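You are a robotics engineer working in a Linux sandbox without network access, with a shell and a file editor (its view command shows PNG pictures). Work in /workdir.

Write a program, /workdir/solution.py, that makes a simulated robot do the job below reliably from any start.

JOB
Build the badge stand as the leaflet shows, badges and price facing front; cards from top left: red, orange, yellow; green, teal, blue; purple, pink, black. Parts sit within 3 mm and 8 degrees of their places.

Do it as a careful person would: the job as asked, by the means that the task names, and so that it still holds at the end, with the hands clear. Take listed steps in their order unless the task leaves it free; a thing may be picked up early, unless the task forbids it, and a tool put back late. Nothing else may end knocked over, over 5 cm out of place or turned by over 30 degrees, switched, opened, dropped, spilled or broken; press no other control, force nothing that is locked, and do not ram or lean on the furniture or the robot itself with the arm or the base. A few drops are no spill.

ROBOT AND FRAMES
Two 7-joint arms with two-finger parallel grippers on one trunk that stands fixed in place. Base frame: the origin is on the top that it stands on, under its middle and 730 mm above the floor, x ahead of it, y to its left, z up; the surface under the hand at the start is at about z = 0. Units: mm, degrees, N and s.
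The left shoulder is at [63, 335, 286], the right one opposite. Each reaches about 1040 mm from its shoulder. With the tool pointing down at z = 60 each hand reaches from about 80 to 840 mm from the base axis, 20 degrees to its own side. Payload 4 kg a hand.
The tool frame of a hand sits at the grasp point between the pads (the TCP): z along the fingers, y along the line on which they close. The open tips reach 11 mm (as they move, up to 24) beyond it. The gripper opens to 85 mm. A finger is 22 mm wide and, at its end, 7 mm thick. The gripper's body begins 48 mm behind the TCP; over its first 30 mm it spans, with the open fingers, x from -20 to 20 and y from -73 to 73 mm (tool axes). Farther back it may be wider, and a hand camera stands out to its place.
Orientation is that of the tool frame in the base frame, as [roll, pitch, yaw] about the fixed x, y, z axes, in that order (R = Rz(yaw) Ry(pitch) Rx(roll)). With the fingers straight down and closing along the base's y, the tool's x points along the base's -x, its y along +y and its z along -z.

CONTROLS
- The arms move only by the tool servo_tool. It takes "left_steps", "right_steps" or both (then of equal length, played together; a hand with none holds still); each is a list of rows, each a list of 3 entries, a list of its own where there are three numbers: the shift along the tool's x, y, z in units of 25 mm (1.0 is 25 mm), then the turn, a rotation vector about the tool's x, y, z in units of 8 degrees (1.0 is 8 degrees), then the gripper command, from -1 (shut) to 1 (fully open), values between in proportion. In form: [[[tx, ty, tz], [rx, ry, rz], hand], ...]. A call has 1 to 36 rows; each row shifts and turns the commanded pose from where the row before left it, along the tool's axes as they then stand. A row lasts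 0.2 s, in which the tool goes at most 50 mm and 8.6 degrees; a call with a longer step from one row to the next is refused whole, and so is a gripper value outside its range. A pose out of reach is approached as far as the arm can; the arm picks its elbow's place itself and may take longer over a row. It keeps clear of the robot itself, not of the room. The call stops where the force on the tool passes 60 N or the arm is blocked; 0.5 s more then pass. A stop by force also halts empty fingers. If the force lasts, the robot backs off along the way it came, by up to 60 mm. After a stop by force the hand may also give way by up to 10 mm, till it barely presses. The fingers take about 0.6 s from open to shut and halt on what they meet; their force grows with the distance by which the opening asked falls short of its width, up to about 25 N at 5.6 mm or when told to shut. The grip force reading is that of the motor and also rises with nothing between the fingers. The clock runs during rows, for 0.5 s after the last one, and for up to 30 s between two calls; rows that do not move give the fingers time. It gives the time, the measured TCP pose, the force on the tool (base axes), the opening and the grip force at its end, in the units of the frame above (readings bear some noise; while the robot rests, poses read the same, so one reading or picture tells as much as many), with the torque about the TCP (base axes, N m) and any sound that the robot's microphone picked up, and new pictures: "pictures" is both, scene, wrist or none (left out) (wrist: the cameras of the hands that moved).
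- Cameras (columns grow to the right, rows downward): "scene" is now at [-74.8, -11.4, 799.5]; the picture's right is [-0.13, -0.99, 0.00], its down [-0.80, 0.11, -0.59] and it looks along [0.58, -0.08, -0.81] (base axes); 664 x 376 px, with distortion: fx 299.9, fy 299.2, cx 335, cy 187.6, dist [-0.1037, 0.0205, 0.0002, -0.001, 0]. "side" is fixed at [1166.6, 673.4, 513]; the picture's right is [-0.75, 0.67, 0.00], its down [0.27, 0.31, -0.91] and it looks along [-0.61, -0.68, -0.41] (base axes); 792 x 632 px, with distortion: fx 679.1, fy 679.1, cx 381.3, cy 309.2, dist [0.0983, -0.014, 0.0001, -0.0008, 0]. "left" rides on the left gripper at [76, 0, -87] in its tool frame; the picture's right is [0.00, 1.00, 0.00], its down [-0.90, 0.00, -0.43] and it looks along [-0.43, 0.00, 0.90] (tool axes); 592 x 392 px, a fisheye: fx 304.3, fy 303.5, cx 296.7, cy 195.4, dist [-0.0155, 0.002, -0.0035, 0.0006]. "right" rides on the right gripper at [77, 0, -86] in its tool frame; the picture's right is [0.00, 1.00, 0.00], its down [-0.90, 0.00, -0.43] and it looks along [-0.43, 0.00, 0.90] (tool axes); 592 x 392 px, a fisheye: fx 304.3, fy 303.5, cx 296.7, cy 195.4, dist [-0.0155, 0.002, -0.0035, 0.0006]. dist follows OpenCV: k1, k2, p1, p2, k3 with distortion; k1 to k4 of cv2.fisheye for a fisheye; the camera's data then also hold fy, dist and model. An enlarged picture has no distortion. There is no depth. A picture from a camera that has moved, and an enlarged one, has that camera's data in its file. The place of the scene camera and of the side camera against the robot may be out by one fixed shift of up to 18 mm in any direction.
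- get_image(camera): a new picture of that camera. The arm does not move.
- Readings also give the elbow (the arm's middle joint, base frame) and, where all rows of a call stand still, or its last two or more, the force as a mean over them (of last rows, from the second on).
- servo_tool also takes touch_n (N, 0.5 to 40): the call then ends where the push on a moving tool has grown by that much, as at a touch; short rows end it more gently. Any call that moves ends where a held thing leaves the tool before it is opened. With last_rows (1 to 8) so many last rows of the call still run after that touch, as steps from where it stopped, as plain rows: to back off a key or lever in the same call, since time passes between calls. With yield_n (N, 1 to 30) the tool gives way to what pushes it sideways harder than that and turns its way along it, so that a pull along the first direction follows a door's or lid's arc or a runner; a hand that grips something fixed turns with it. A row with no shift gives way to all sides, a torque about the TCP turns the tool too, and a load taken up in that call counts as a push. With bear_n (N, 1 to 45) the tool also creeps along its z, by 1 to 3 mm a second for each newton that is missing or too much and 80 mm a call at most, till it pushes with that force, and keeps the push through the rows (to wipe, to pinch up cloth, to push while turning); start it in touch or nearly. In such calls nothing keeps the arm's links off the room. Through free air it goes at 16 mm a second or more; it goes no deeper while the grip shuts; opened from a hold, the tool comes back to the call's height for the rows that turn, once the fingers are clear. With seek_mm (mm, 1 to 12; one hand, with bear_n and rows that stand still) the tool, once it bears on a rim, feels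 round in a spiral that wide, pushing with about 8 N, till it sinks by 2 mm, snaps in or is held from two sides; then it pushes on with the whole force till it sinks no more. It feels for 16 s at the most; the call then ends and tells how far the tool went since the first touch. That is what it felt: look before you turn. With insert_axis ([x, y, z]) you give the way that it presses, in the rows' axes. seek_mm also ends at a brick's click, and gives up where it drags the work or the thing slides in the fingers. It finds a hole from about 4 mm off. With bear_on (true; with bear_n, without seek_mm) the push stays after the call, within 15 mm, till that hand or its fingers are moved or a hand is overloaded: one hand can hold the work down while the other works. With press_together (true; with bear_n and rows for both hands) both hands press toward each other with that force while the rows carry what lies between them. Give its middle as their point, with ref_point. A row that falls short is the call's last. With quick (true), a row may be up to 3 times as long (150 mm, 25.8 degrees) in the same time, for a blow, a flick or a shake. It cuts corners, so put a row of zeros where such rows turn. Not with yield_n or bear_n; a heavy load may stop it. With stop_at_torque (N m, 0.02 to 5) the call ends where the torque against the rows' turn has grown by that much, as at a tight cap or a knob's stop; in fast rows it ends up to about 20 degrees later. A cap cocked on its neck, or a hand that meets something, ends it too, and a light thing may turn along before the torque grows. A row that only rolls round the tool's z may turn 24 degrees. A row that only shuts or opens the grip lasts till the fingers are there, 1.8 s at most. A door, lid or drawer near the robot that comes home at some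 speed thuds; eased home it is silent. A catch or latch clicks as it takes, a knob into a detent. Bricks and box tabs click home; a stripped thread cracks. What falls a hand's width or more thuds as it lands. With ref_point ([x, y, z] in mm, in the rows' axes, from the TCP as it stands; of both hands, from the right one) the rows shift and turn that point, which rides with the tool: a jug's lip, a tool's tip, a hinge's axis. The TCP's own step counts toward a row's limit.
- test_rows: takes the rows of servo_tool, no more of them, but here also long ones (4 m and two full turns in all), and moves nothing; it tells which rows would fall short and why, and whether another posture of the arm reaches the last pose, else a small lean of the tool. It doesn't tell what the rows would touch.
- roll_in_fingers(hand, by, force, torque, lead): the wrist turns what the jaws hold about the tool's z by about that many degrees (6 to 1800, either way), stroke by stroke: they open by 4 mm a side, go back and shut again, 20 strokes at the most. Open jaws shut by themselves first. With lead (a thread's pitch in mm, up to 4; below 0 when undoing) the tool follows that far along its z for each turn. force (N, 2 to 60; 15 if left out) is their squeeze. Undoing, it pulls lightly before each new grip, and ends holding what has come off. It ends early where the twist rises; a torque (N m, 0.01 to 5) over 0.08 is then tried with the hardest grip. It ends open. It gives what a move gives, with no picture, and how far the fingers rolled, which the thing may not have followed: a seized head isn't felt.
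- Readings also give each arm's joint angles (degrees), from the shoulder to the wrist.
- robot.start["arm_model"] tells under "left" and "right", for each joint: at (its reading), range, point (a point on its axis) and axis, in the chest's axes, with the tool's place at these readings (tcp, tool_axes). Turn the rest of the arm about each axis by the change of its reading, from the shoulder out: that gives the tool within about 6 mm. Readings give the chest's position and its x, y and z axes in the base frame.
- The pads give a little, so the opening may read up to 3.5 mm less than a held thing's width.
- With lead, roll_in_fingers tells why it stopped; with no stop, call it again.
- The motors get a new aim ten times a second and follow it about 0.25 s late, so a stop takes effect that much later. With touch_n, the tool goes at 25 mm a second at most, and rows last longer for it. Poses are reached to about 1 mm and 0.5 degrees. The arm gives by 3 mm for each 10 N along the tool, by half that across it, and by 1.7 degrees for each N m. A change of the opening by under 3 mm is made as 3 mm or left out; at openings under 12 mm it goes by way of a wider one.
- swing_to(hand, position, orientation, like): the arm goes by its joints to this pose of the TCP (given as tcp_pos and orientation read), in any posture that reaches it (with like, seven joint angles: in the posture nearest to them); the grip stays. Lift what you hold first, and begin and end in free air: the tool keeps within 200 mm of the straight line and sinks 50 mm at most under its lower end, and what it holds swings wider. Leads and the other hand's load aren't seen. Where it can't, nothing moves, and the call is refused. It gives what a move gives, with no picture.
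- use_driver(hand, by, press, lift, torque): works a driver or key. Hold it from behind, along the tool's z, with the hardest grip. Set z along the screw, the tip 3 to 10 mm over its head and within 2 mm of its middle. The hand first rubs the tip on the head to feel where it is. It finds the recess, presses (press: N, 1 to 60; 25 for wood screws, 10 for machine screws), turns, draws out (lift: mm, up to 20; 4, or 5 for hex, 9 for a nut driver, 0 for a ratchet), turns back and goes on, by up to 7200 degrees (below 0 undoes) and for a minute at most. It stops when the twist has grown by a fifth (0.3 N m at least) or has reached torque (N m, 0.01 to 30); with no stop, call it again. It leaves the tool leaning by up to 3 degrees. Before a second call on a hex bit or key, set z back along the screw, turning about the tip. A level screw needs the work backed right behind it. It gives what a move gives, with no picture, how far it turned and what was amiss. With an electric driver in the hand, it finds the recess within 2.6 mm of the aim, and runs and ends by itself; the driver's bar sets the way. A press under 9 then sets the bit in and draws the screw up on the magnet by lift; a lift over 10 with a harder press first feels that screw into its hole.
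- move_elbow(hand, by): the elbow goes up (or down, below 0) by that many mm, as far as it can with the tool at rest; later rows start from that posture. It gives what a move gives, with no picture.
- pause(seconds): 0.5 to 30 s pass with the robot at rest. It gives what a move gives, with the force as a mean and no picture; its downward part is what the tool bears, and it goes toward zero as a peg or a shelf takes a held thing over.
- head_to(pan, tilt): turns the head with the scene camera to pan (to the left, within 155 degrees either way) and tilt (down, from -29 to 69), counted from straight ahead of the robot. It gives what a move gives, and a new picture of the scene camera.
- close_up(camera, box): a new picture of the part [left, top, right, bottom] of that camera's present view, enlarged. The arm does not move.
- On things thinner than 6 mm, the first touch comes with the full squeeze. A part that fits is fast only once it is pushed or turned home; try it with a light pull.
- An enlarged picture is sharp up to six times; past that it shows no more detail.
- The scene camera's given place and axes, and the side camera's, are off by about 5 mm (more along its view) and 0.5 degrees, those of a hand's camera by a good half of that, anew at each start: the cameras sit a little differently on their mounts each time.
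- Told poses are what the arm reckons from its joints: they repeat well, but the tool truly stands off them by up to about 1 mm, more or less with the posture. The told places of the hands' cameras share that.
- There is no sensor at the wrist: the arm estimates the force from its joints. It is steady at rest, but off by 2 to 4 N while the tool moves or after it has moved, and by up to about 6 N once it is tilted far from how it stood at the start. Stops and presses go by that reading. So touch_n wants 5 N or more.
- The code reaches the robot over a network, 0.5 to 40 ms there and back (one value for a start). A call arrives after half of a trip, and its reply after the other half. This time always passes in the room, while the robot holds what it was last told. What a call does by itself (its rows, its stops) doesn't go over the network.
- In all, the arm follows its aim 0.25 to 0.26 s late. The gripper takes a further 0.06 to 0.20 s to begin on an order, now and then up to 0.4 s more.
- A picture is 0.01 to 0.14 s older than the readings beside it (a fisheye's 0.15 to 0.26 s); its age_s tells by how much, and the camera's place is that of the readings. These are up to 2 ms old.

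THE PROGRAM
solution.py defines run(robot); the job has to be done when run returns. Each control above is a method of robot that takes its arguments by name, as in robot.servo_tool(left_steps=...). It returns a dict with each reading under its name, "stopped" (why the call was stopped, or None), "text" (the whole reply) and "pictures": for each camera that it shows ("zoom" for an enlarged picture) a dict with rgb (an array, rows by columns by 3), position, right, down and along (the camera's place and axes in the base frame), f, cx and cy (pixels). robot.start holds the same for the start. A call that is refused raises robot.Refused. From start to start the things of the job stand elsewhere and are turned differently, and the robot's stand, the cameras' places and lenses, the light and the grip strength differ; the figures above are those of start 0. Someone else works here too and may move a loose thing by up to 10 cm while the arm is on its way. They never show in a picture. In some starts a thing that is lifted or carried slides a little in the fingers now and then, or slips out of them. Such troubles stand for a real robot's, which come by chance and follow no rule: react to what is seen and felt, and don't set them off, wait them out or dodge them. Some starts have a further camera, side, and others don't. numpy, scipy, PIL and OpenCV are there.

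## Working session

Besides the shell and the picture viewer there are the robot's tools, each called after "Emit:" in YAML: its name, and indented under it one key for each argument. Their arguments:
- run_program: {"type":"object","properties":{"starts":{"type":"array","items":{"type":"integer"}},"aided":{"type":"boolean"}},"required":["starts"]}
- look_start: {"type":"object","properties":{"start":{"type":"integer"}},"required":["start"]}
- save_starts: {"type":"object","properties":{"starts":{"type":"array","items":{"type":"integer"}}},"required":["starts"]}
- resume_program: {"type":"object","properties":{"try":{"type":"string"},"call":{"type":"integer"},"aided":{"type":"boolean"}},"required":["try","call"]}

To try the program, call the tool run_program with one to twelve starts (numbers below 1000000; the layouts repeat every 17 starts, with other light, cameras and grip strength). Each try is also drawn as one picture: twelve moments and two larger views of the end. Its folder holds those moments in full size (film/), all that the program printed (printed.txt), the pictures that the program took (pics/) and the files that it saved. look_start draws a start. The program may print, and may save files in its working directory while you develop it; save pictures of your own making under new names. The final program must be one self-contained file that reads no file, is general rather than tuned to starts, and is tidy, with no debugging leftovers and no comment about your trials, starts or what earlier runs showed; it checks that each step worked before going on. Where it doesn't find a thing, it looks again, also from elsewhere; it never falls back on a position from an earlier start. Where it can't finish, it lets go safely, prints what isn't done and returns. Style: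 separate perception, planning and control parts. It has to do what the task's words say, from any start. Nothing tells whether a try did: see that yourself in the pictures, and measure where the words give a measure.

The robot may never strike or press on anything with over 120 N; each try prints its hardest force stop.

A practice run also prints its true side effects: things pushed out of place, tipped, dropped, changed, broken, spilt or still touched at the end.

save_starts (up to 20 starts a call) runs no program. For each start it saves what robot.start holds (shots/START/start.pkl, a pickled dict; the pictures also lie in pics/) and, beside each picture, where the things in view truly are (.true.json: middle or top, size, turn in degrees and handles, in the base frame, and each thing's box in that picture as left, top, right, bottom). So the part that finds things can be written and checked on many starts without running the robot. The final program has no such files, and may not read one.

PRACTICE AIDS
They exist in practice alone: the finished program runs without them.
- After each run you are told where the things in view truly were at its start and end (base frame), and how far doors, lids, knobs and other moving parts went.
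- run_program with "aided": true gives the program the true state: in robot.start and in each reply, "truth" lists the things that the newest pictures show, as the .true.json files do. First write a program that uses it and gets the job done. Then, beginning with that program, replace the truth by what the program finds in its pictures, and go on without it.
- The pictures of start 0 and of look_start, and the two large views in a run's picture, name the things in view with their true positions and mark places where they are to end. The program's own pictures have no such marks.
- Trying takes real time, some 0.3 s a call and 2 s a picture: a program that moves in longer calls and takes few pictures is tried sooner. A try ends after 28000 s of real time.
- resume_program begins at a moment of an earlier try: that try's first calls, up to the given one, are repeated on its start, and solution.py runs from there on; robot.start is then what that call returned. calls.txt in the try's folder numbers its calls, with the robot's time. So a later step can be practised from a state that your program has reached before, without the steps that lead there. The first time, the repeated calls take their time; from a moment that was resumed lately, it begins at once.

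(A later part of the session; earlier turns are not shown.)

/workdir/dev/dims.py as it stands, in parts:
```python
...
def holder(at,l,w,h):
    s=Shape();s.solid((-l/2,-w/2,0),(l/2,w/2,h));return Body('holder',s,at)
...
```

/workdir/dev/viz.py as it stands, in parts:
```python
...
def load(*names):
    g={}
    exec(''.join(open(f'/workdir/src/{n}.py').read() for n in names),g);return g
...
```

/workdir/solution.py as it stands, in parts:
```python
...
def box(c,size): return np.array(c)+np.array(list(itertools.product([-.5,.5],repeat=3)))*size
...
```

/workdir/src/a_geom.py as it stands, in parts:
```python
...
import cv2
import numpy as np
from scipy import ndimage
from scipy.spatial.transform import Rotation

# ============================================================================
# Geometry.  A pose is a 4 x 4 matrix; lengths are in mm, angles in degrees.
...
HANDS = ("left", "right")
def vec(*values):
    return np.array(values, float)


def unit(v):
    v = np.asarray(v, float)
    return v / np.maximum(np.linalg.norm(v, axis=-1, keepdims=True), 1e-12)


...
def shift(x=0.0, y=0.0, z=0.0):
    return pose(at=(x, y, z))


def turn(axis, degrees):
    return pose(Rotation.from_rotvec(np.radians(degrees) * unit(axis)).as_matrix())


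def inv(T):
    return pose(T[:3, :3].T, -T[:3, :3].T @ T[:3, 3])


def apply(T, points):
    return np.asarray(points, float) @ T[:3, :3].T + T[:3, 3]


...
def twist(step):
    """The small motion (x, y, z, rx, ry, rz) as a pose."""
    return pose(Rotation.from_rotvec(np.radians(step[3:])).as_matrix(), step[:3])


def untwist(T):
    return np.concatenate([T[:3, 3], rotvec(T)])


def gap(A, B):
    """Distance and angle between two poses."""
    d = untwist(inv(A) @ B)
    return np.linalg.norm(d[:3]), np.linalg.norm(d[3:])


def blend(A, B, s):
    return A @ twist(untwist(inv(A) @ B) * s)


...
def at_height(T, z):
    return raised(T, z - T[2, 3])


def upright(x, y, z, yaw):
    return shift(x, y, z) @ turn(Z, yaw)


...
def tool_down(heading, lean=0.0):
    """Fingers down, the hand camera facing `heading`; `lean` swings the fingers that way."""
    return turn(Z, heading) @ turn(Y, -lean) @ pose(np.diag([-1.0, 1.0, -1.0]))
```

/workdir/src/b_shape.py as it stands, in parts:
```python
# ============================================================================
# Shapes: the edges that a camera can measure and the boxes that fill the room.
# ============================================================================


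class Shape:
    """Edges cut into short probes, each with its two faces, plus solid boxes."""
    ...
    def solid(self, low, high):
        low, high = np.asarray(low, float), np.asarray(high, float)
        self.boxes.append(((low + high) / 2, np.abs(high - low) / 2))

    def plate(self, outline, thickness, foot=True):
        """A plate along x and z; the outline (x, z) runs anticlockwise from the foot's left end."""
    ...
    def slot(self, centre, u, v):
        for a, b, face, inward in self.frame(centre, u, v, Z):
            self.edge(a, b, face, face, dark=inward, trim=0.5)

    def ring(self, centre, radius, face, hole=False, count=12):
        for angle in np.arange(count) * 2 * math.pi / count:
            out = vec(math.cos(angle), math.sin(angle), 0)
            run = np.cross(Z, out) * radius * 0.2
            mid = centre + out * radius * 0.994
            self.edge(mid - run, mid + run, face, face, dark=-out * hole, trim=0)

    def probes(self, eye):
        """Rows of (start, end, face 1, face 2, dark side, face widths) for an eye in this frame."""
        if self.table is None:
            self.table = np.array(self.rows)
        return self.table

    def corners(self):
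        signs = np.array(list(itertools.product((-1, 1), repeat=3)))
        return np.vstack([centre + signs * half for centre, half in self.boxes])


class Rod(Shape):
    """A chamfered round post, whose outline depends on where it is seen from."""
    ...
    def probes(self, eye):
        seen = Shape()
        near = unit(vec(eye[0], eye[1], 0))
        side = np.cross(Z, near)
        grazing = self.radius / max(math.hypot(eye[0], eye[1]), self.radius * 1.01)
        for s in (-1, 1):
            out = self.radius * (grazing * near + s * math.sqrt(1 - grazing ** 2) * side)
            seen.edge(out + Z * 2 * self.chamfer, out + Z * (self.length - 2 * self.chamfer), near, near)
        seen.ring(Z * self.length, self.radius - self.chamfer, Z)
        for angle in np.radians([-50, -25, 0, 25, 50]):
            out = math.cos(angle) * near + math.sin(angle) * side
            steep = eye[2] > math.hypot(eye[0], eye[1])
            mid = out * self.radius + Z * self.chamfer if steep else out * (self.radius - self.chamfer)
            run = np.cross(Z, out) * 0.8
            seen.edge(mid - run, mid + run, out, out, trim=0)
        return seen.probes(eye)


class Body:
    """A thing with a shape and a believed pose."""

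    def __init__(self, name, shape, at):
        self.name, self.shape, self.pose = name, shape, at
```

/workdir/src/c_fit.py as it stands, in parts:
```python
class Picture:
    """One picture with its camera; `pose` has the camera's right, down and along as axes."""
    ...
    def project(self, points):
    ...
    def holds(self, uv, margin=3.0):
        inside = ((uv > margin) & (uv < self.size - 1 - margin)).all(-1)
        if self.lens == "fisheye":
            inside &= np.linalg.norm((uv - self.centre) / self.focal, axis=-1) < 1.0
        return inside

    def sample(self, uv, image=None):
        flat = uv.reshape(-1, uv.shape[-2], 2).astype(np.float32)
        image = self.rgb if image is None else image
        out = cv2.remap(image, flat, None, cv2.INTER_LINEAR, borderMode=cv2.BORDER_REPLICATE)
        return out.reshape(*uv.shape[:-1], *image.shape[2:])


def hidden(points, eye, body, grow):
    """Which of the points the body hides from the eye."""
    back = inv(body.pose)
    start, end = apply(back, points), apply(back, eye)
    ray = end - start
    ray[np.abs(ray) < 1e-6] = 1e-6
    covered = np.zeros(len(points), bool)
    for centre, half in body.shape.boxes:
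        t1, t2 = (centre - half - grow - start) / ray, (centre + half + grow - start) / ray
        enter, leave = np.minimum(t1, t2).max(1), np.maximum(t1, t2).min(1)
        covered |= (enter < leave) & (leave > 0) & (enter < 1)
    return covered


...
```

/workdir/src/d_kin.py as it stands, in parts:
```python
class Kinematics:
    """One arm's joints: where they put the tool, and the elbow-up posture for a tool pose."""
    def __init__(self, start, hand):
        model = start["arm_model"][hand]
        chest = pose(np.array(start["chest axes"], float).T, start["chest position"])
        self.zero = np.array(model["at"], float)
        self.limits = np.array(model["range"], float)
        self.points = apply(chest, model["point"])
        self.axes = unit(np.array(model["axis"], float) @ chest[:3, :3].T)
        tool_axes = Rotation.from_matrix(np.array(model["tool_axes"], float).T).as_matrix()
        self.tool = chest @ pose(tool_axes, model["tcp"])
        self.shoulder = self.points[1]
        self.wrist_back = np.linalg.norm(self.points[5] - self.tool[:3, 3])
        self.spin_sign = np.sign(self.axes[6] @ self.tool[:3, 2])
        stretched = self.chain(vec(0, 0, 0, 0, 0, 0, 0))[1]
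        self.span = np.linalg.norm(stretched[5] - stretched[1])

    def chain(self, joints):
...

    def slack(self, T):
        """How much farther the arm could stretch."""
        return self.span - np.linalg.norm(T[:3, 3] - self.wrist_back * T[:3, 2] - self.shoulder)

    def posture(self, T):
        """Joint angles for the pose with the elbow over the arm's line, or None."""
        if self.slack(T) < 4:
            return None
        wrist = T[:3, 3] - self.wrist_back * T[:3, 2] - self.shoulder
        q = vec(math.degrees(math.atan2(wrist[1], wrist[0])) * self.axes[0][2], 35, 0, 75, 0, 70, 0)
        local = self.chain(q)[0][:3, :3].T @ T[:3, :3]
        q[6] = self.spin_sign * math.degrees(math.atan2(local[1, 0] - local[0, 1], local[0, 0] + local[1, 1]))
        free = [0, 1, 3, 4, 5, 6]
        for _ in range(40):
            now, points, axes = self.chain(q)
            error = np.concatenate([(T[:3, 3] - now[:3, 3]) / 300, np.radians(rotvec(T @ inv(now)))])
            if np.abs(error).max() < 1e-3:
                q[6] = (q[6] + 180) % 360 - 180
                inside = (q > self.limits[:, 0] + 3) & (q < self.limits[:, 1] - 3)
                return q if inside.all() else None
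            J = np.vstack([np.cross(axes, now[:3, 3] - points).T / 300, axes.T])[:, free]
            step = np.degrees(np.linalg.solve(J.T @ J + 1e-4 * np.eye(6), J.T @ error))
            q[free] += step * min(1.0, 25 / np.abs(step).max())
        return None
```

View /tmp/m2.png

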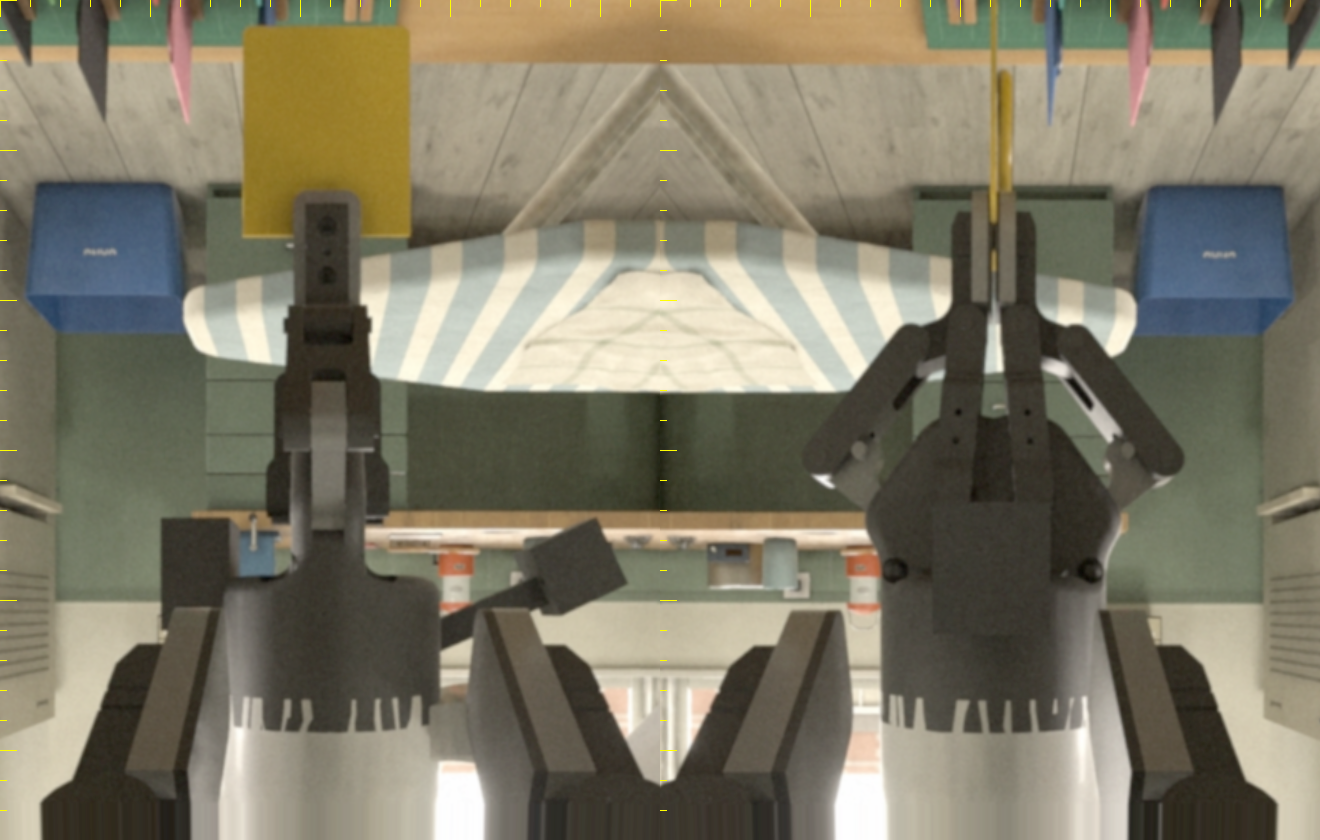

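View /tmp/m3.png

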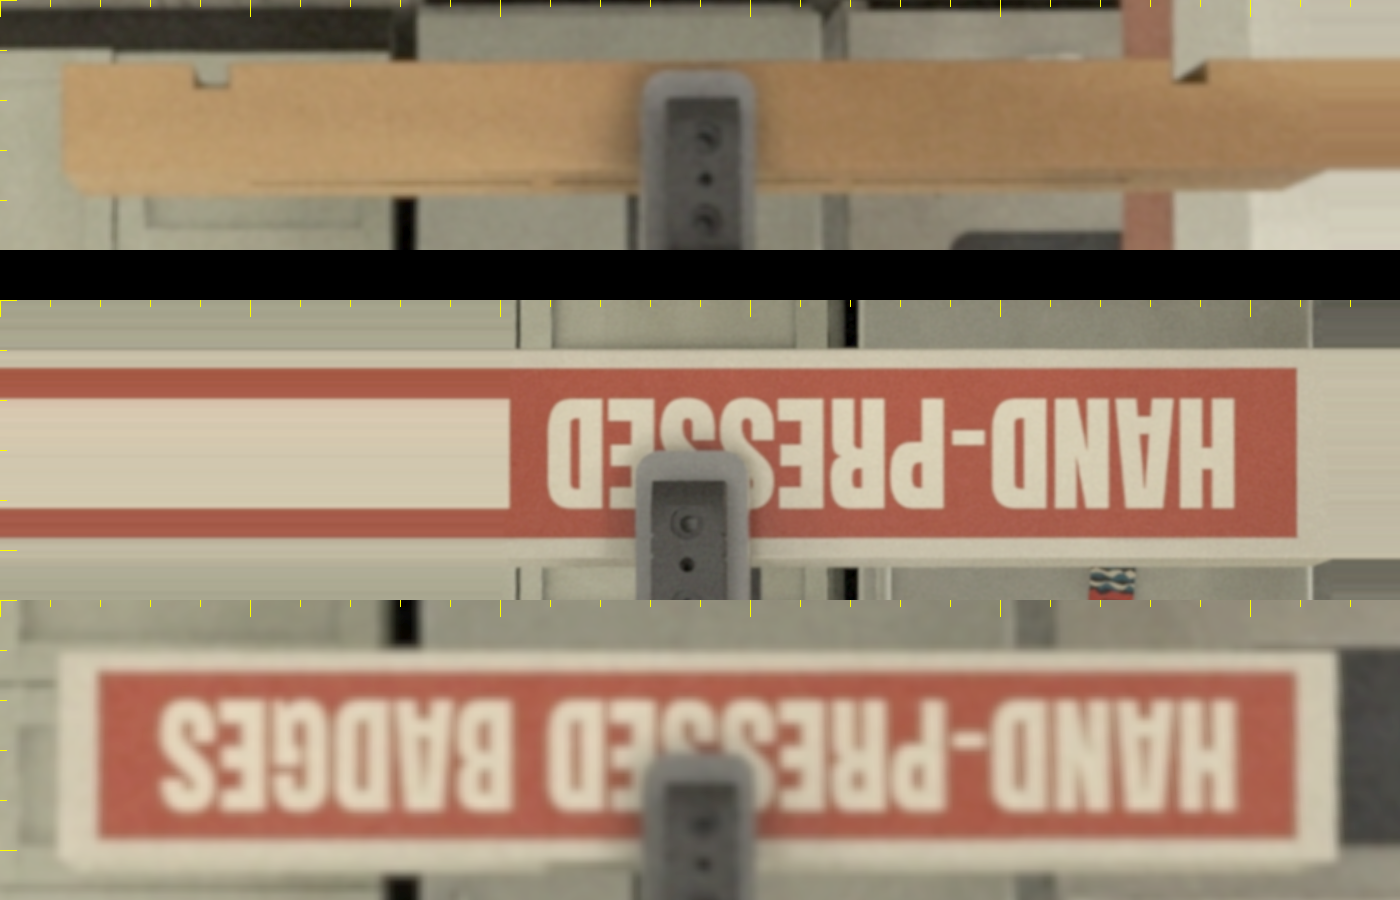

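```bash
cd /workdir; python3 - <<'E'
s=open('src/b_shape.py').read()
s=s.replace('''class Body:
    """A thing with a shape and a believed pose."""

    def __init__(self, name, shape, at):
        self.name, self.shape, self.pose = name, shape, at


''','''class Body:
    """A thing with a shape, a believed pose and that pose's covariance in its own axes."""

    def __init__(self, name, shape, at):
        self.name, self.shape, self.pose = name, shape, at
        self.cover = np.zeros((6, 6))

    def moved(self, to):
        return Body(self.name, self.shape, to)

    def corners(self):
        return apply(self.pose, self.shape.corners())


def separation(a, b):
    """A lower bound of the distance between two bodies; negative where they overlap."""
    T = inv(a.pose) @ b.pose
    R = T[:3, :3]
    crossed = np.cross(np.eye(3)[:, None], R.T[None]).reshape(9, 3)
    axes = np.vstack([np.eye(3), R.T, unit(crossed[np.linalg.norm(crossed, axis=1) > 0.05])])
    (ca, ha), (cb, hb) = a.shape.solids(), b.shape.solids()
    apart = np.abs((ca @ axes.T)[:, None] - (apply(T, cb) @ axes.T)[None])
    return (apart - (ha @ np.abs(axes.T))[:, None] - (hb @ np.abs(axes @ R).T)[None]).max(-1).min()


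def clearance(movers, obstacles):
    return min((separation(a, b) for a in movers for b in obstacles), default=math.inf)


def block(low, high):
    shape = Shape()
    shape.solid(low, high)
    return shape


''')
s=s.replace('''    def corners(self):
        signs''','''    def solids(self):
        return np.array([box[0] for box in self.boxes]), np.array([box[1] for box in self.boxes])

    def corners(self):
        signs''')
open('src/b_shape.py','w').write(s)
s=open('src/c_fit.py').read()
s=s.replace("(leave > 0) & (enter < 1)","(leave > 0) & (leave < 1)")
open('src/c_fit.py','w').write(s)
E
cat > src/b2_parts.py <<'E'
# ============================================================================
# The kit.  A part's origin is the middle of its foot, x runs along it, z is up,
# and a printed front faces -y.  The base's origin is the middle of its top and
# its x points to the stand's front.
# ============================================================================

MAT_TOP = 9.0
BASE_SIZE = (178.0, 250.0, 20.0)
CHEEK_SLOT = (-9.0, 98.0)
SLATE_SLOT = 76.0
CHEEK_STEPS = ((46.0, 35.0), (0.0, 65.0), (-46.0, 95.0))
CHEEK_NOTCH = (23.5, 6.0)
RAIL_SIZE = (256.0, 22.0, 22.0)
RAIL_NOTCH = (7.0, 4.0)
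CARD_PITCH = 62.0
POST_HOLE = 114.0
POST_LENGTH = 104.0
CARD_ROWS = (("red", "orange", "yellow"), ("green", "teal", "blue"), ("purple", "pink", "black"))


def base_shape():
    shape = Shape()
    a, b, depth = BASE_SIZE[0] / 2, BASE_SIZE[1] / 2, BASE_SIZE[2]
    shape.plate([(-a, -depth), (a, -depth), (a, 0), (-a, 0)], 2 * b, foot=False)
    shape.solid((-a, -b, -depth), (a, b, 0))
    for side in (-1, 1):
        shape.slot(vec(CHEEK_SLOT[0], side * CHEEK_SLOT[1], 0), X * 70.6, Y * 3.2)
    shape.slot(vec(SLATE_SLOT, 0, 0), X * 1.7, Y * 35.5)
    return shape


def cheek_shape():
    shape = Shape()
    outline, risers = [(-70, 0), (70, 0)], (70, 23, -23, -70)
    for (x, top), front, back in zip(CHEEK_STEPS, risers, risers[1:]):
        near, far, floor = x + CHEEK_NOTCH[0] / 2, x - CHEEK_NOTCH[0] / 2, top - CHEEK_NOTCH[1]
        outline += [(front, top), (near, top), (near, floor), (far, floor), (far, top), (back, top)]
        shape.solid((front, -3, 0), (-70, 3, floor))
        shape.solid((front, -3, 0), (near, 3, top))
        shape.solid((far, -3, 0), (back, 3, top))
    shape.plate(outline, 6.0)
    return shape


def bar_shape(height, notches=()):
    shape = Shape()
    a, b = RAIL_SIZE[0] / 2, RAIL_SIZE[1] / 2
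    half, depth = RAIL_NOTCH[0] / 2, RAIL_NOTCH[1]
    cuts = [corner for x in notches for corner in ((x - half, 0), (x - half, depth), (x + half, depth), (x + half, 0))]
    shape.plate([(-a, 0), *cuts, (a, 0), (a, height), (-a, height)], 2 * b + 0.15)
    shape.solid((-a, -b, 0), (a, b, height))
    return shape


def rail_shape(drilled):
    top = RAIL_SIZE[2]
    shape = bar_shape(top, (-CHEEK_SLOT[1], CHEEK_SLOT[1]))
    for x in (-CARD_PITCH, 0, CARD_PITCH):
        shape.slot(vec(x, 0, top), X * 28.5, Y * 1.1)
    for x in (-POST_HOLE, POST_HOLE) if drilled else ():
        shape.ring(vec(x, 0, top), 6.1, Z, hole=True)
    return shape


def header_shape():
    shape = bar_shape(42.0)
    for side in (-1, 1):
        for a, b, face, inward in shape.frame(vec(0, side * 11.1, 21), X * 120, Z * 17, side * Y):
            shape.edge(a, b, face, face, dark=inward)
    return shape


def sheet_shape(width, thickness, height):
    shape = Shape()
    a, cut = width / 2, 1.5
    shape.plate([(cut - a, 0), (a - cut, 0), (a, cut), (a, height), (-a, height), (-a, cut)], thickness)
    shape.solid((-a, -thickness / 2, 0), (a, thickness / 2, height))
    return shape


def card_shape():
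    shape = sheet_shape(56.0, 1.5, 70.0)
    shape.solid((-18, -5.5, 26), (18, 0, 46))
    shape.solid((-12, -5.5, 17), (12, 0, 55))
    return shape


class Kind:
    """A sort of part: its shape, the holder it waits in, and how it is gripped and seated.

    `pinches` lists (x, lowest z of the pads, closing across or along the part, width);
    `depth` is how far the part sinks into its place, and `turns` are the ways it fits there.
    """

    def __init__(self, name, shape, pinches, depth, turns=(0,), holder=None):
        self.name, self.shape, self.pinches, self.depth, self.turns = name, shape, pinches, depth, turns
        self.holder = holder and block((-holder[0] / 2, -holder[1] / 2, 0), (holder[0] / 2, holder[1] / 2, holder[2]))


BAR_GRIPS = (0, -20, 20, -45, 45)
BASE = Kind("base", base_shape(), [], 0)
CHEEK = Kind("cheek", cheek_shape(), [(-44, 58, Y, 6)], 12.0, holder=(84, 25, 15))
RAIL = Kind("plain rail", rail_shape(False), [(x, 4, Y, 22) for x in BAR_GRIPS], 10.0, (0, 180))
DRILLED = Kind("drilled rail", rail_shape(True), RAIL.pinches, 10.0, (0, 180))
CARD = Kind("card", card_shape(), [(0, 57.5, Y, 1.5)], 11.0, holder=(48, 20, 13))
POST = Kind("dowel", Rod(6.0, POST_LENGTH, 1.2), [(0, 78, Y, 12)], 14.0, range(0, 360, 45), holder=(28, 28, 18))
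HEADER = Kind("header", header_shape(), [(x, 16, Y, 22) for x in BAR_GRIPS], 16.0, (0, 180))
SLATE = Kind("price slate", sheet_shape(70.0, 3.0, 32.0), [(0, 15, X, 70)], 7.0, holder=(50, 20, 12))


class Part(Body):
    def __init__(self, kind, at):
        super().__init__(kind.name, kind.shape, at)
        self.kind = kind
        self.colour = None


# ============================================================================
# The robot's hand, in its tool frame.
# ============================================================================

CAMERA_MOUNT = shift(76.5, 0, -86.2) @ turn(Z, 90) @ turn(X, -25.5)
PAD_HALF = 11.0


def fingertip(opening):
    """How far the tips reach beyond the grasp point."""
    return 24.5 - 57.15 * (1 - math.sqrt(1 - ((opening / 2 - 6) / 57.15) ** 2))


def hand_shape(opening, pads=True):
    shape = Shape()
    inner, tip, knuckle = opening / 2, fingertip(opening), 64 + opening * 10 / 85
    for s in (-1, 1):
        if pads:
            shape.solid((-PAD_HALF, s * inner, tip - 38), (PAD_HALF, s * (inner + 6.6), tip))
            shape.solid((-9, s * inner, tip - 38), (9, s * (inner + 13.5), tip - 6))
        shape.solid((-14, s * (inner + 1), tip - 44), (14, s * (inner + 20), tip - 37))
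        heights = np.linspace(tip - 43, -70, 6)
        outer = np.minimum(np.linspace(inner + 30, knuckle + 8, 6), knuckle)
        for i, within in enumerate(np.linspace(inner + 1, 4, 6)[1:]):
            wide = 14 if i == 0 else 20
            shape.solid((-wide, s * max(within, 4), heights[i + 1]), (wide, s * outer[i + 1], heights[i]))
    shape.solid((-20, -42, -100), (20, 42, -48))
    shape.solid((-39, -39, -145), (39, 39, -100))
    shape.solid((-47, -47, -355), (47, 47, -145))
    shape.solid((-57, -20, -123), (-30, 20, -82))
    shape.solid((62, -16, -116), (100, 16, -82))
    shape.solid((40, -47, -178), (88, 47, -138))
    return shape


def link_body(a, b, radius):
    along = unit(b - a)
    side = unit(np.cross(Z + 0.01 * X, along))
    length = np.linalg.norm(b - a)
    frame = pose(np.array([along, side, np.cross(along, side)]).T, a)
    return Body("arm", block((-radius, -radius, -radius), (length, radius, radius)), frame)


E
cat > src/c2_search.py <<'E'
class Survey:
    """Wide pictures laid onto level planes, to search a whole region for a shape."""

    CELL = 2.0

    def __init__(self, pictures, low, high):
        self.pictures = pictures
        xs, ys = (np.arange(a, b, self.CELL) for a, b in zip(low, high))
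        self.grid = np.stack([*np.meshgrid(xs, ys, indexing="ij"), np.zeros((len(xs), len(ys)))], -1)
        self.padded = [cv2.getOptimalDFTSize(n + 80) for n in self.grid.shape[:2]]
        self.fields = [self.edge_field(p) for p in pictures]
        self.levels = {}

    @staticmethod
    def edge_field(picture):
        """For each pixel the edge's direction and strength as a tensor, and whether no hand hides it."""
        level = picture.rgb.mean(-1, keepdims=True) + 25
        dv, du = (2 * g / level for g in np.gradient(picture.rgb, axis=(0, 1)))
        tensor = np.stack([(du * du).mean(-1), (du * dv).mean(-1), (dv * dv).mean(-1)], -1)
        tensor = cv2.GaussianBlur(tensor, (0, 0), 1.0)
        tensor /= tensor[..., :1] + tensor[..., 2:] + 0.07 ** 2
        open_view = np.ones(level.shape[:2], np.uint8)
        for body in picture.screens:
            for corners in body.corners().reshape(-1, 8, 3):
                if apply(inv(picture.pose), corners)[:, 2].min() > 15:
                    cv2.fillConvexPoly(open_view, cv2.convexHull(picture.project(corners).astype(np.int32)), 0)
        return np.dstack([tensor, cv2.erode(open_view, np.ones((7, 7)))]).astype(np.float32)

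    def level(self, z):
        """Spectra of the evidence for level edges (by direction) and for upright ones at that height."""
        if z not in self.levels:
            lying = standing = count = 0
            for picture, field in zip(self.pictures, self.fields):
                uv = picture.project(self.grid + z * Z)
                uu, uv_, vv, seen = np.moveaxis(picture.sample(uv, field), -1, 0)
                seen = seen * picture.holds(uv)
                a, b = np.gradient(uv[..., 0]), np.gradient(uv[..., 1])
                xx, xy, yy = (uu * a[i] * a[j] + uv_ * (a[i] * b[j] + b[i] * a[j]) + vv * b[i] * b[j]
                              for i, j in ((0, 0), (0, 1), (1, 1)))
                edge = seen * (uu + vv) * (xx - yy + 2j * xy) / (xx + yy + 1e-9)
                away = (self.grid - picture.pose[:3, 3]) @ np.array([1, 1j, 0])
                lying = lying + edge
                standing = standing - (edge * np.conj(away) ** 2).real / (np.abs(away) ** 2 + 30 ** 2)
                count = count + seen
            self.levels[z] = [scipy.fft.fft2((m / (count + 0.5)).astype(np.complex64), self.padded)
                              for m in (lying, standing)]
        return self.levels[z]

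    def scores(self, rows, T):
        """How well the pictures show these probes at pose T, for each shift of T over the grid."""
        mid = apply(T, (rows[:, 0:3] + rows[:, 3:6]) / 2)
        run = (rows[:, 3:6] - rows[:, 0:3]) @ T[:3, :3].T
        weight = np.linalg.norm(run, axis=1)
        standing = np.abs(unit(run)[:, 2]) > 0.9
        upward = (rows[:, 6:12].reshape(-1, 2, 3) @ T[2, :3]).max(1) > 0.5
        heights = np.where(standing, np.round(mid[:, 2] / 12) * 12, np.round(mid[:, 2]))
        value = np.where(standing, 1, -np.conj(unit(run) @ np.array([1, 1j, 0])) ** 2) * weight
        used = np.where(standing, mid[:, 2] > T[2, 3] + 14, upward)
        cells = np.round(-mid[:, :2] / self.CELL).astype(int) % self.padded
        total = 0
        for which, z in set(zip(standing[used].astype(int), heights[used])):
            group = used & (standing == which) & (heights == z)
            kernel = np.zeros(self.padded, np.complex64)
            np.add.at(kernel, tuple(cells[group].T), value[group])
            total = total + scipy.fft.fft2(kernel) * self.level(z)[which]
        return scipy.fft.ifft2(total).real[:self.grid.shape[0], :self.grid.shape[1]] / weight[used].sum()

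    def candidates(self, shape, rest, yaws, count):
        """The likeliest poses of a shape that lies as `rest` says, turned by one of the yaws."""
        rows = shape.probes(vec(1, 0, 1000))
        if isinstance(shape, Rod):
            rows = shape.landmarks()
        best, best_yaw = np.full(self.grid.shape[:2], -np.inf), np.zeros(self.grid.shape[:2])
        for yaw in yaws:
            score = self.scores(rows, turn(Z, yaw) @ rest)
            best_yaw[score > best] = yaw
            best = np.maximum(best, score)
        peaks = np.argwhere(best == ndimage.maximum_filter(best, 7))
        peaks = peaks[np.argsort(-best[tuple(peaks.T)])[:count]]
        return [(best[i, j], upright(*self.grid[i, j], best_yaw[i, j]) @ rest) for i, j in peaks]


def colours_at(body, points, face, pictures, others):
    """The colours that the pictures show at these points of one of the body's faces."""
    points, normal = apply(body.pose, points), body.pose[:3, :3] @ face
    seen = [np.zeros((0, 3))]
    for picture in pictures:
        eye = picture.pose[:3, 3]
        uv = picture.project(points)
        keep = picture.holds(uv) & (unit(eye - points) @ normal > 0.2)
        for other in [o for o in others if o is not body] + picture.screens:
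            keep &= ~hidden(points, eye, other, 1.0)
        if keep.any():
            seen.append(picture.sample(uv[keep]))
    return np.vstack(seen)


def patch(xs, y, zs):
    return np.array([(x, y, z) for x in xs for z in zs], float)


E
python3 - <<'E'
s=open('/workdir/src/a_geom.py').read()
s=s.replace("import numpy as np\nfrom scipy import ndimage\n","import numpy as np\nimport scipy.fft\nfrom scipy import ndimage\nfrom scipy.optimize import linear_sum_assignment\n")
open('/workdir/src/a_geom.py','w').write(s)
s=open('/workdir/src/b_shape.py').read()
s=s.replace('''        return seen.probes(eye)

''','''        return seen.probes(eye)

    def landmarks(self):
        """What looks the same from all sides: the top, and the rim of the round holder."""
        marks = Shape()
        marks.ring(Z * self.length, self.radius - self.chamfer / 2, Z)
        marks.ring(Z * 18, 14, Z)
        return marks.probes(None)

''')
open('/workdir/src/b_shape.py','w').write(s)
E
cat > src/f_control.py <<'E'
# ============================================================================
# Control: one arm's motion, grip and camera.
# ============================================================================


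class Trouble(Exception):
    """A step did not work."""


class Arm:
    """Drives one arm and remembers what it was last told and what it holds."""

    def __init__(self, robot, side, readings):
        self.robot, self.side, self.readings = robot, side, readings
        self.kin = Kinematics(robot.start, side)
        self.lens = robot.start["pictures"][side]
        self.mount = Body("mount", None, np.eye(4))
        self.aim = self.pose
        self.opening = 85.0
        self.load = None
        self.hold = None

    def read(self, name):
        return self.readings[f"{self.side}_{name}"]

    @property
    def pose(self):
        return pose(Rotation.from_euler("xyz", self.read("orientation"), degrees=True).as_matrix(), self.read("tcp_pos"))

    @property
    def width(self):
        return min(max(self.read("gripper_width"), 0.0), 85.0)

    def bodies(self, T=None, opening=None):
        """The hand and forearm as they stand, or as they would stand at T."""
        elbow = vec(*self.read("elbow")) if T is None else self.kin.elbow(T)
        T = self.pose if T is None else T
        hand = Body("hand", hand_shape(self.width if opening is None else opening), T)
        return [hand, link_body(self.kin.wrist(T), elbow, 50)]

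    def call(self, action, **arguments):
        reply = action(**arguments)
        self.readings.update(reply)
        if self.load is not None:
            self.load.pose = self.pose @ self.hold
        return reply["stopped"]

    def follow(self, poses, rest=0, **options):
        """Goes through the poses, one a row, then rests; returns why it stopped early, if it did."""
        grip = float(np.clip(self.opening / 42.5 - 1, -1, 1))
        poses = list(poses) + [poses[-1] if len(poses) else self.aim] * rest
        for first in range(0, len(poses), 36):
            batch = [self.aim] + poses[first:first + 36]
            steps = [untwist(inv(a) @ b) for a, b in zip(batch, batch[1:])]
            rows = [[(step[:3] / 25).tolist(), (step[3:] / 8).tolist(), grip] for step in steps]
            stopped = self.call(self.robot.servo_tool, **{f"{self.side}_steps": rows}, pictures="none", **options)
            distance, angle = gap(batch[-1], self.pose)
            if stopped or "bear_n" in options or distance > 25 or angle > 10:
                self.aim = self.pose
                return stopped
            self.aim = batch[-1]
        return None

    def move(self, waypoints, rest=2, pace=45.0, **options):
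        """Runs smoothly through the waypoints."""
        stopped = self.follow(self.kin.rows(self.aim, waypoints, pace), rest, **options)
        if not stopped and rest >= 2:
            self.aim = blend(self.aim, self.pose, 0.4)
        return stopped

    def swing(self, T):
        """Goes to T by the joints, into the elbow-up posture."""
        angles = Rotation.from_matrix(T[:3, :3]).as_euler("xyz", degrees=True)
        self.call(self.robot.swing_to, hand=self.side, position=T[:3, 3].tolist(), orientation=angles.tolist(),
                  like=self.kin.posture(T).tolist())
        self.aim = self.pose

    def grip(self, opening):
        self.opening = opening
        self.follow([], rest=3)

    def box_around(self, points, margin=10.0):
        """The part of the camera's picture that holds the points."""
        view = Picture(self.lens, self.mount)
        view.stance.pose = self.pose @ CAMERA_MOUNT
        uv = view.project(points)
        low, high = uv.min(0) - margin, uv.max(0) + margin
        low, high = np.clip(low, 0, view.size - 41), np.clip(high, 40, view.size - 1)
        return [*low.tolist(), *np.maximum(high, low + 40).tolist()]

    def picture(self, screens, points=None):
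        """A wide picture, or a close-up of the points."""
        if points is None:
            data = self.robot.get_image(camera=self.side)["pictures"][self.side]
        else:
            data = self.robot.close_up(camera=self.side, box=self.box_around(points))["pictures"]["zoom"]
        return Picture(data, self.mount, screens)


E
python3 - <<'E'
s=open('/workdir/src/d_kin.py').read()
s='''# ============================================================================
# Planning: postures, paths, grips and viewpoints.
# ============================================================================


'''+s
s=s.replace('''        self.span = np.linalg.norm(stretched[5] - stretched[1])
''','''        self.upper = np.linalg.norm(stretched[3] - stretched[1])
        self.span = np.linalg.norm(stretched[5] - stretched[1])
''')
s=s.replace('''    def slack(self, T):
        """How much farther the arm could stretch."""
        return self.span - np.linalg.norm(T[:3, 3] - self.wrist_back * T[:3, 2] - self.shoulder)
''','''    def wrist(self, T):
        return T[:3, 3] - self.wrist_back * T[:3, 2]

    def slack(self, T):
        """How much farther the arm could stretch."""
        return self.span - np.linalg.norm(self.wrist(T) - self.shoulder)

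    def elbow(self, T):
        line = self.wrist(T) - self.shoulder
        length = min(np.linalg.norm(line), self.span)
        along = (length ** 2 + self.upper ** 2 - (self.span - self.upper) ** 2) / (2 * length)
        up = unit(np.cross(np.cross(line, Z), line))
        return self.shoulder + along * unit(line) + math.sqrt(max(self.upper ** 2 - along ** 2, 0)) * up

    def drawn_in(self, T, slack=15.0):
        """T, moved level toward the shoulder as far as it takes to reach it."""
        inward = unit((self.shoulder - self.wrist(T)) * vec(1, 1, 0))
        for _ in range(60):
            if self.slack(T) >= slack:
                break
            T = shift(*5 * inward) @ T
        return T
''')
s=s.replace("wrist = T[:3, 3] - self.wrist_back * T[:3, 2] - self.shoulder","wrist = self.wrist(T) - self.shoulder")
s=s.rstrip()+'''

    def reaches(self, T, slack=8.0):
        """Whether T can be held with room to spare in every joint."""
        joints = self.posture(T) if self.slack(T) >= slack else None
        return joints is not None and abs(joints[6]) < 155 and abs(joints[5]) < 108 and abs(joints[4]) < 110

    def line(self, A, B):
        """The way from A to B as a function of 0 to 1, turning the wrist the way its joint allows."""
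        ends = [self.posture(T) for T in (A, B)] if gap(A, B)[1] > 30 else [None]
        spin = 0.0 if any(q is None for q in ends) else self.spin_sign * (ends[1][6] - ends[0][6])
        step = untwist(inv(A) @ B @ turn(Z, -spin))
        whirl = np.linalg.norm(step[3:] + spin * Z) + 0.2 * min(np.linalg.norm(step[3:]), abs(spin))
        return (lambda s: A @ twist(step * s) @ turn(Z, spin * s)), np.linalg.norm(step[:3]), whirl

    def rows(self, start, waypoints, pace):
        """Poses one row apart through the waypoints, starting and ending each stretch gently."""
        poses = []
        for A, B in zip([start] + waypoints, waypoints):
            way, length, whirl = self.line(A, B)
            effort = max(length / pace, whirl / 7.5)
            speeds = np.ones(max(1, math.ceil(effort)))
            if length > 30 and pace > 20 or whirl > 12:
                speeds = np.concatenate([[0.4], np.ones(max(1, math.ceil(effort - 0.7))), [0.3]])
            poses += [way(s) for s in np.cumsum(speeds) / speeds.sum()]
        return poses


def look_pose(target, distance, heading, dip, above=8.0):
    """The tool pose whose camera sees the target from that far, `dip` below level and `above` its middle."""
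    T = tool_down(heading, 90 - dip - 25.5 + above)
    sight = apply(turn(Z, heading) @ turn(Y, dip), X)
    return shift(*(np.asarray(target, float) - distance * sight - T[:3, :3] @ CAMERA_MOUNT[:3, 3])) @ T


'''
open('/workdir/src/d_kin.py','w').write(s)
E
cat > dev/e4.py <<'E'
import pickle
def run(robot):
    rd=dict(robot.start);A={h:Arm(robot,h,rd) for h in HANDS};log=[]
    def shot(a,tag,pts=None):
        d=robot.get_image(camera=a.side)['pictures'][a.side] if pts is None else robot.close_up(camera=a.side,box=a.box_around(pts))['pictures']['zoom']
        log.append(dict(d,cam=a.side,tag=tag,screens=[(h,A[h].pose,A[h].width) for h in HANDS]))
    for h,s in(('left',1),('right',-1)):
        a=A[h];a.move([at_height(a.aim,max(a.aim[2,3],340))],rest=0);a.swing(shift(480,s*300,330)@tool_down(-s*90))
    for h,s in(('left',1),('right',-1)):
        a=A[h]
        for x,y,hd in[(520,290,-90*s),(640,110,-90*s),(690,230,180),(530,210,180)]:
            T=shift(x,s*y,250)@tool_down(hd);print(a.kin.reaches(T),a.move([T],rest=3),a.read('joint angles'));shot(a,'wide')
        a.move([shift(480,s*300,330)@tool_down(-s*90)])
    c=vec(569,15,29);B=Part(BASE,upright(*c,0))
    for h,s in(('left',1),('right',-1)):
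        a=A[h]
        for hd,dip in[(-90*s,70),(180,85),(90*s,80)]:
            T=look_pose(c,290,hd,dip);print(a.kin.reaches(T),a.move([T],rest=3),a.read('joint angles'));shot(a,'cal',B.corners()*1+np.sign(B.corners()-c)*vec(25,0,0))
        a.move([shift(480,s*300,330)@tool_down(-s*90)])
    pickle.dump(log,open('log.pkl','wb'))
E
cat > dev/build.sh <<'E'
#!/bin/bash
cd /workdir; cat $(ls src/*.py | sort -t/ -k2,2 | python3 -c "
import sys
o='a_geom b_shape b2_parts c_fit c2_search c3_find d_kin e_plan f_control g_job'.split()
have=set(l.strip() for l in sys.stdin)
print(' '.join(f'src/{n}.py' for n in o if f'src/{n}.py' in have))") "$@" > solution.py
E
chmod +x dev/build.sh; dev/build.sh dev/e4.py; python3 -c "import solution"
```

```text
(no output)
```

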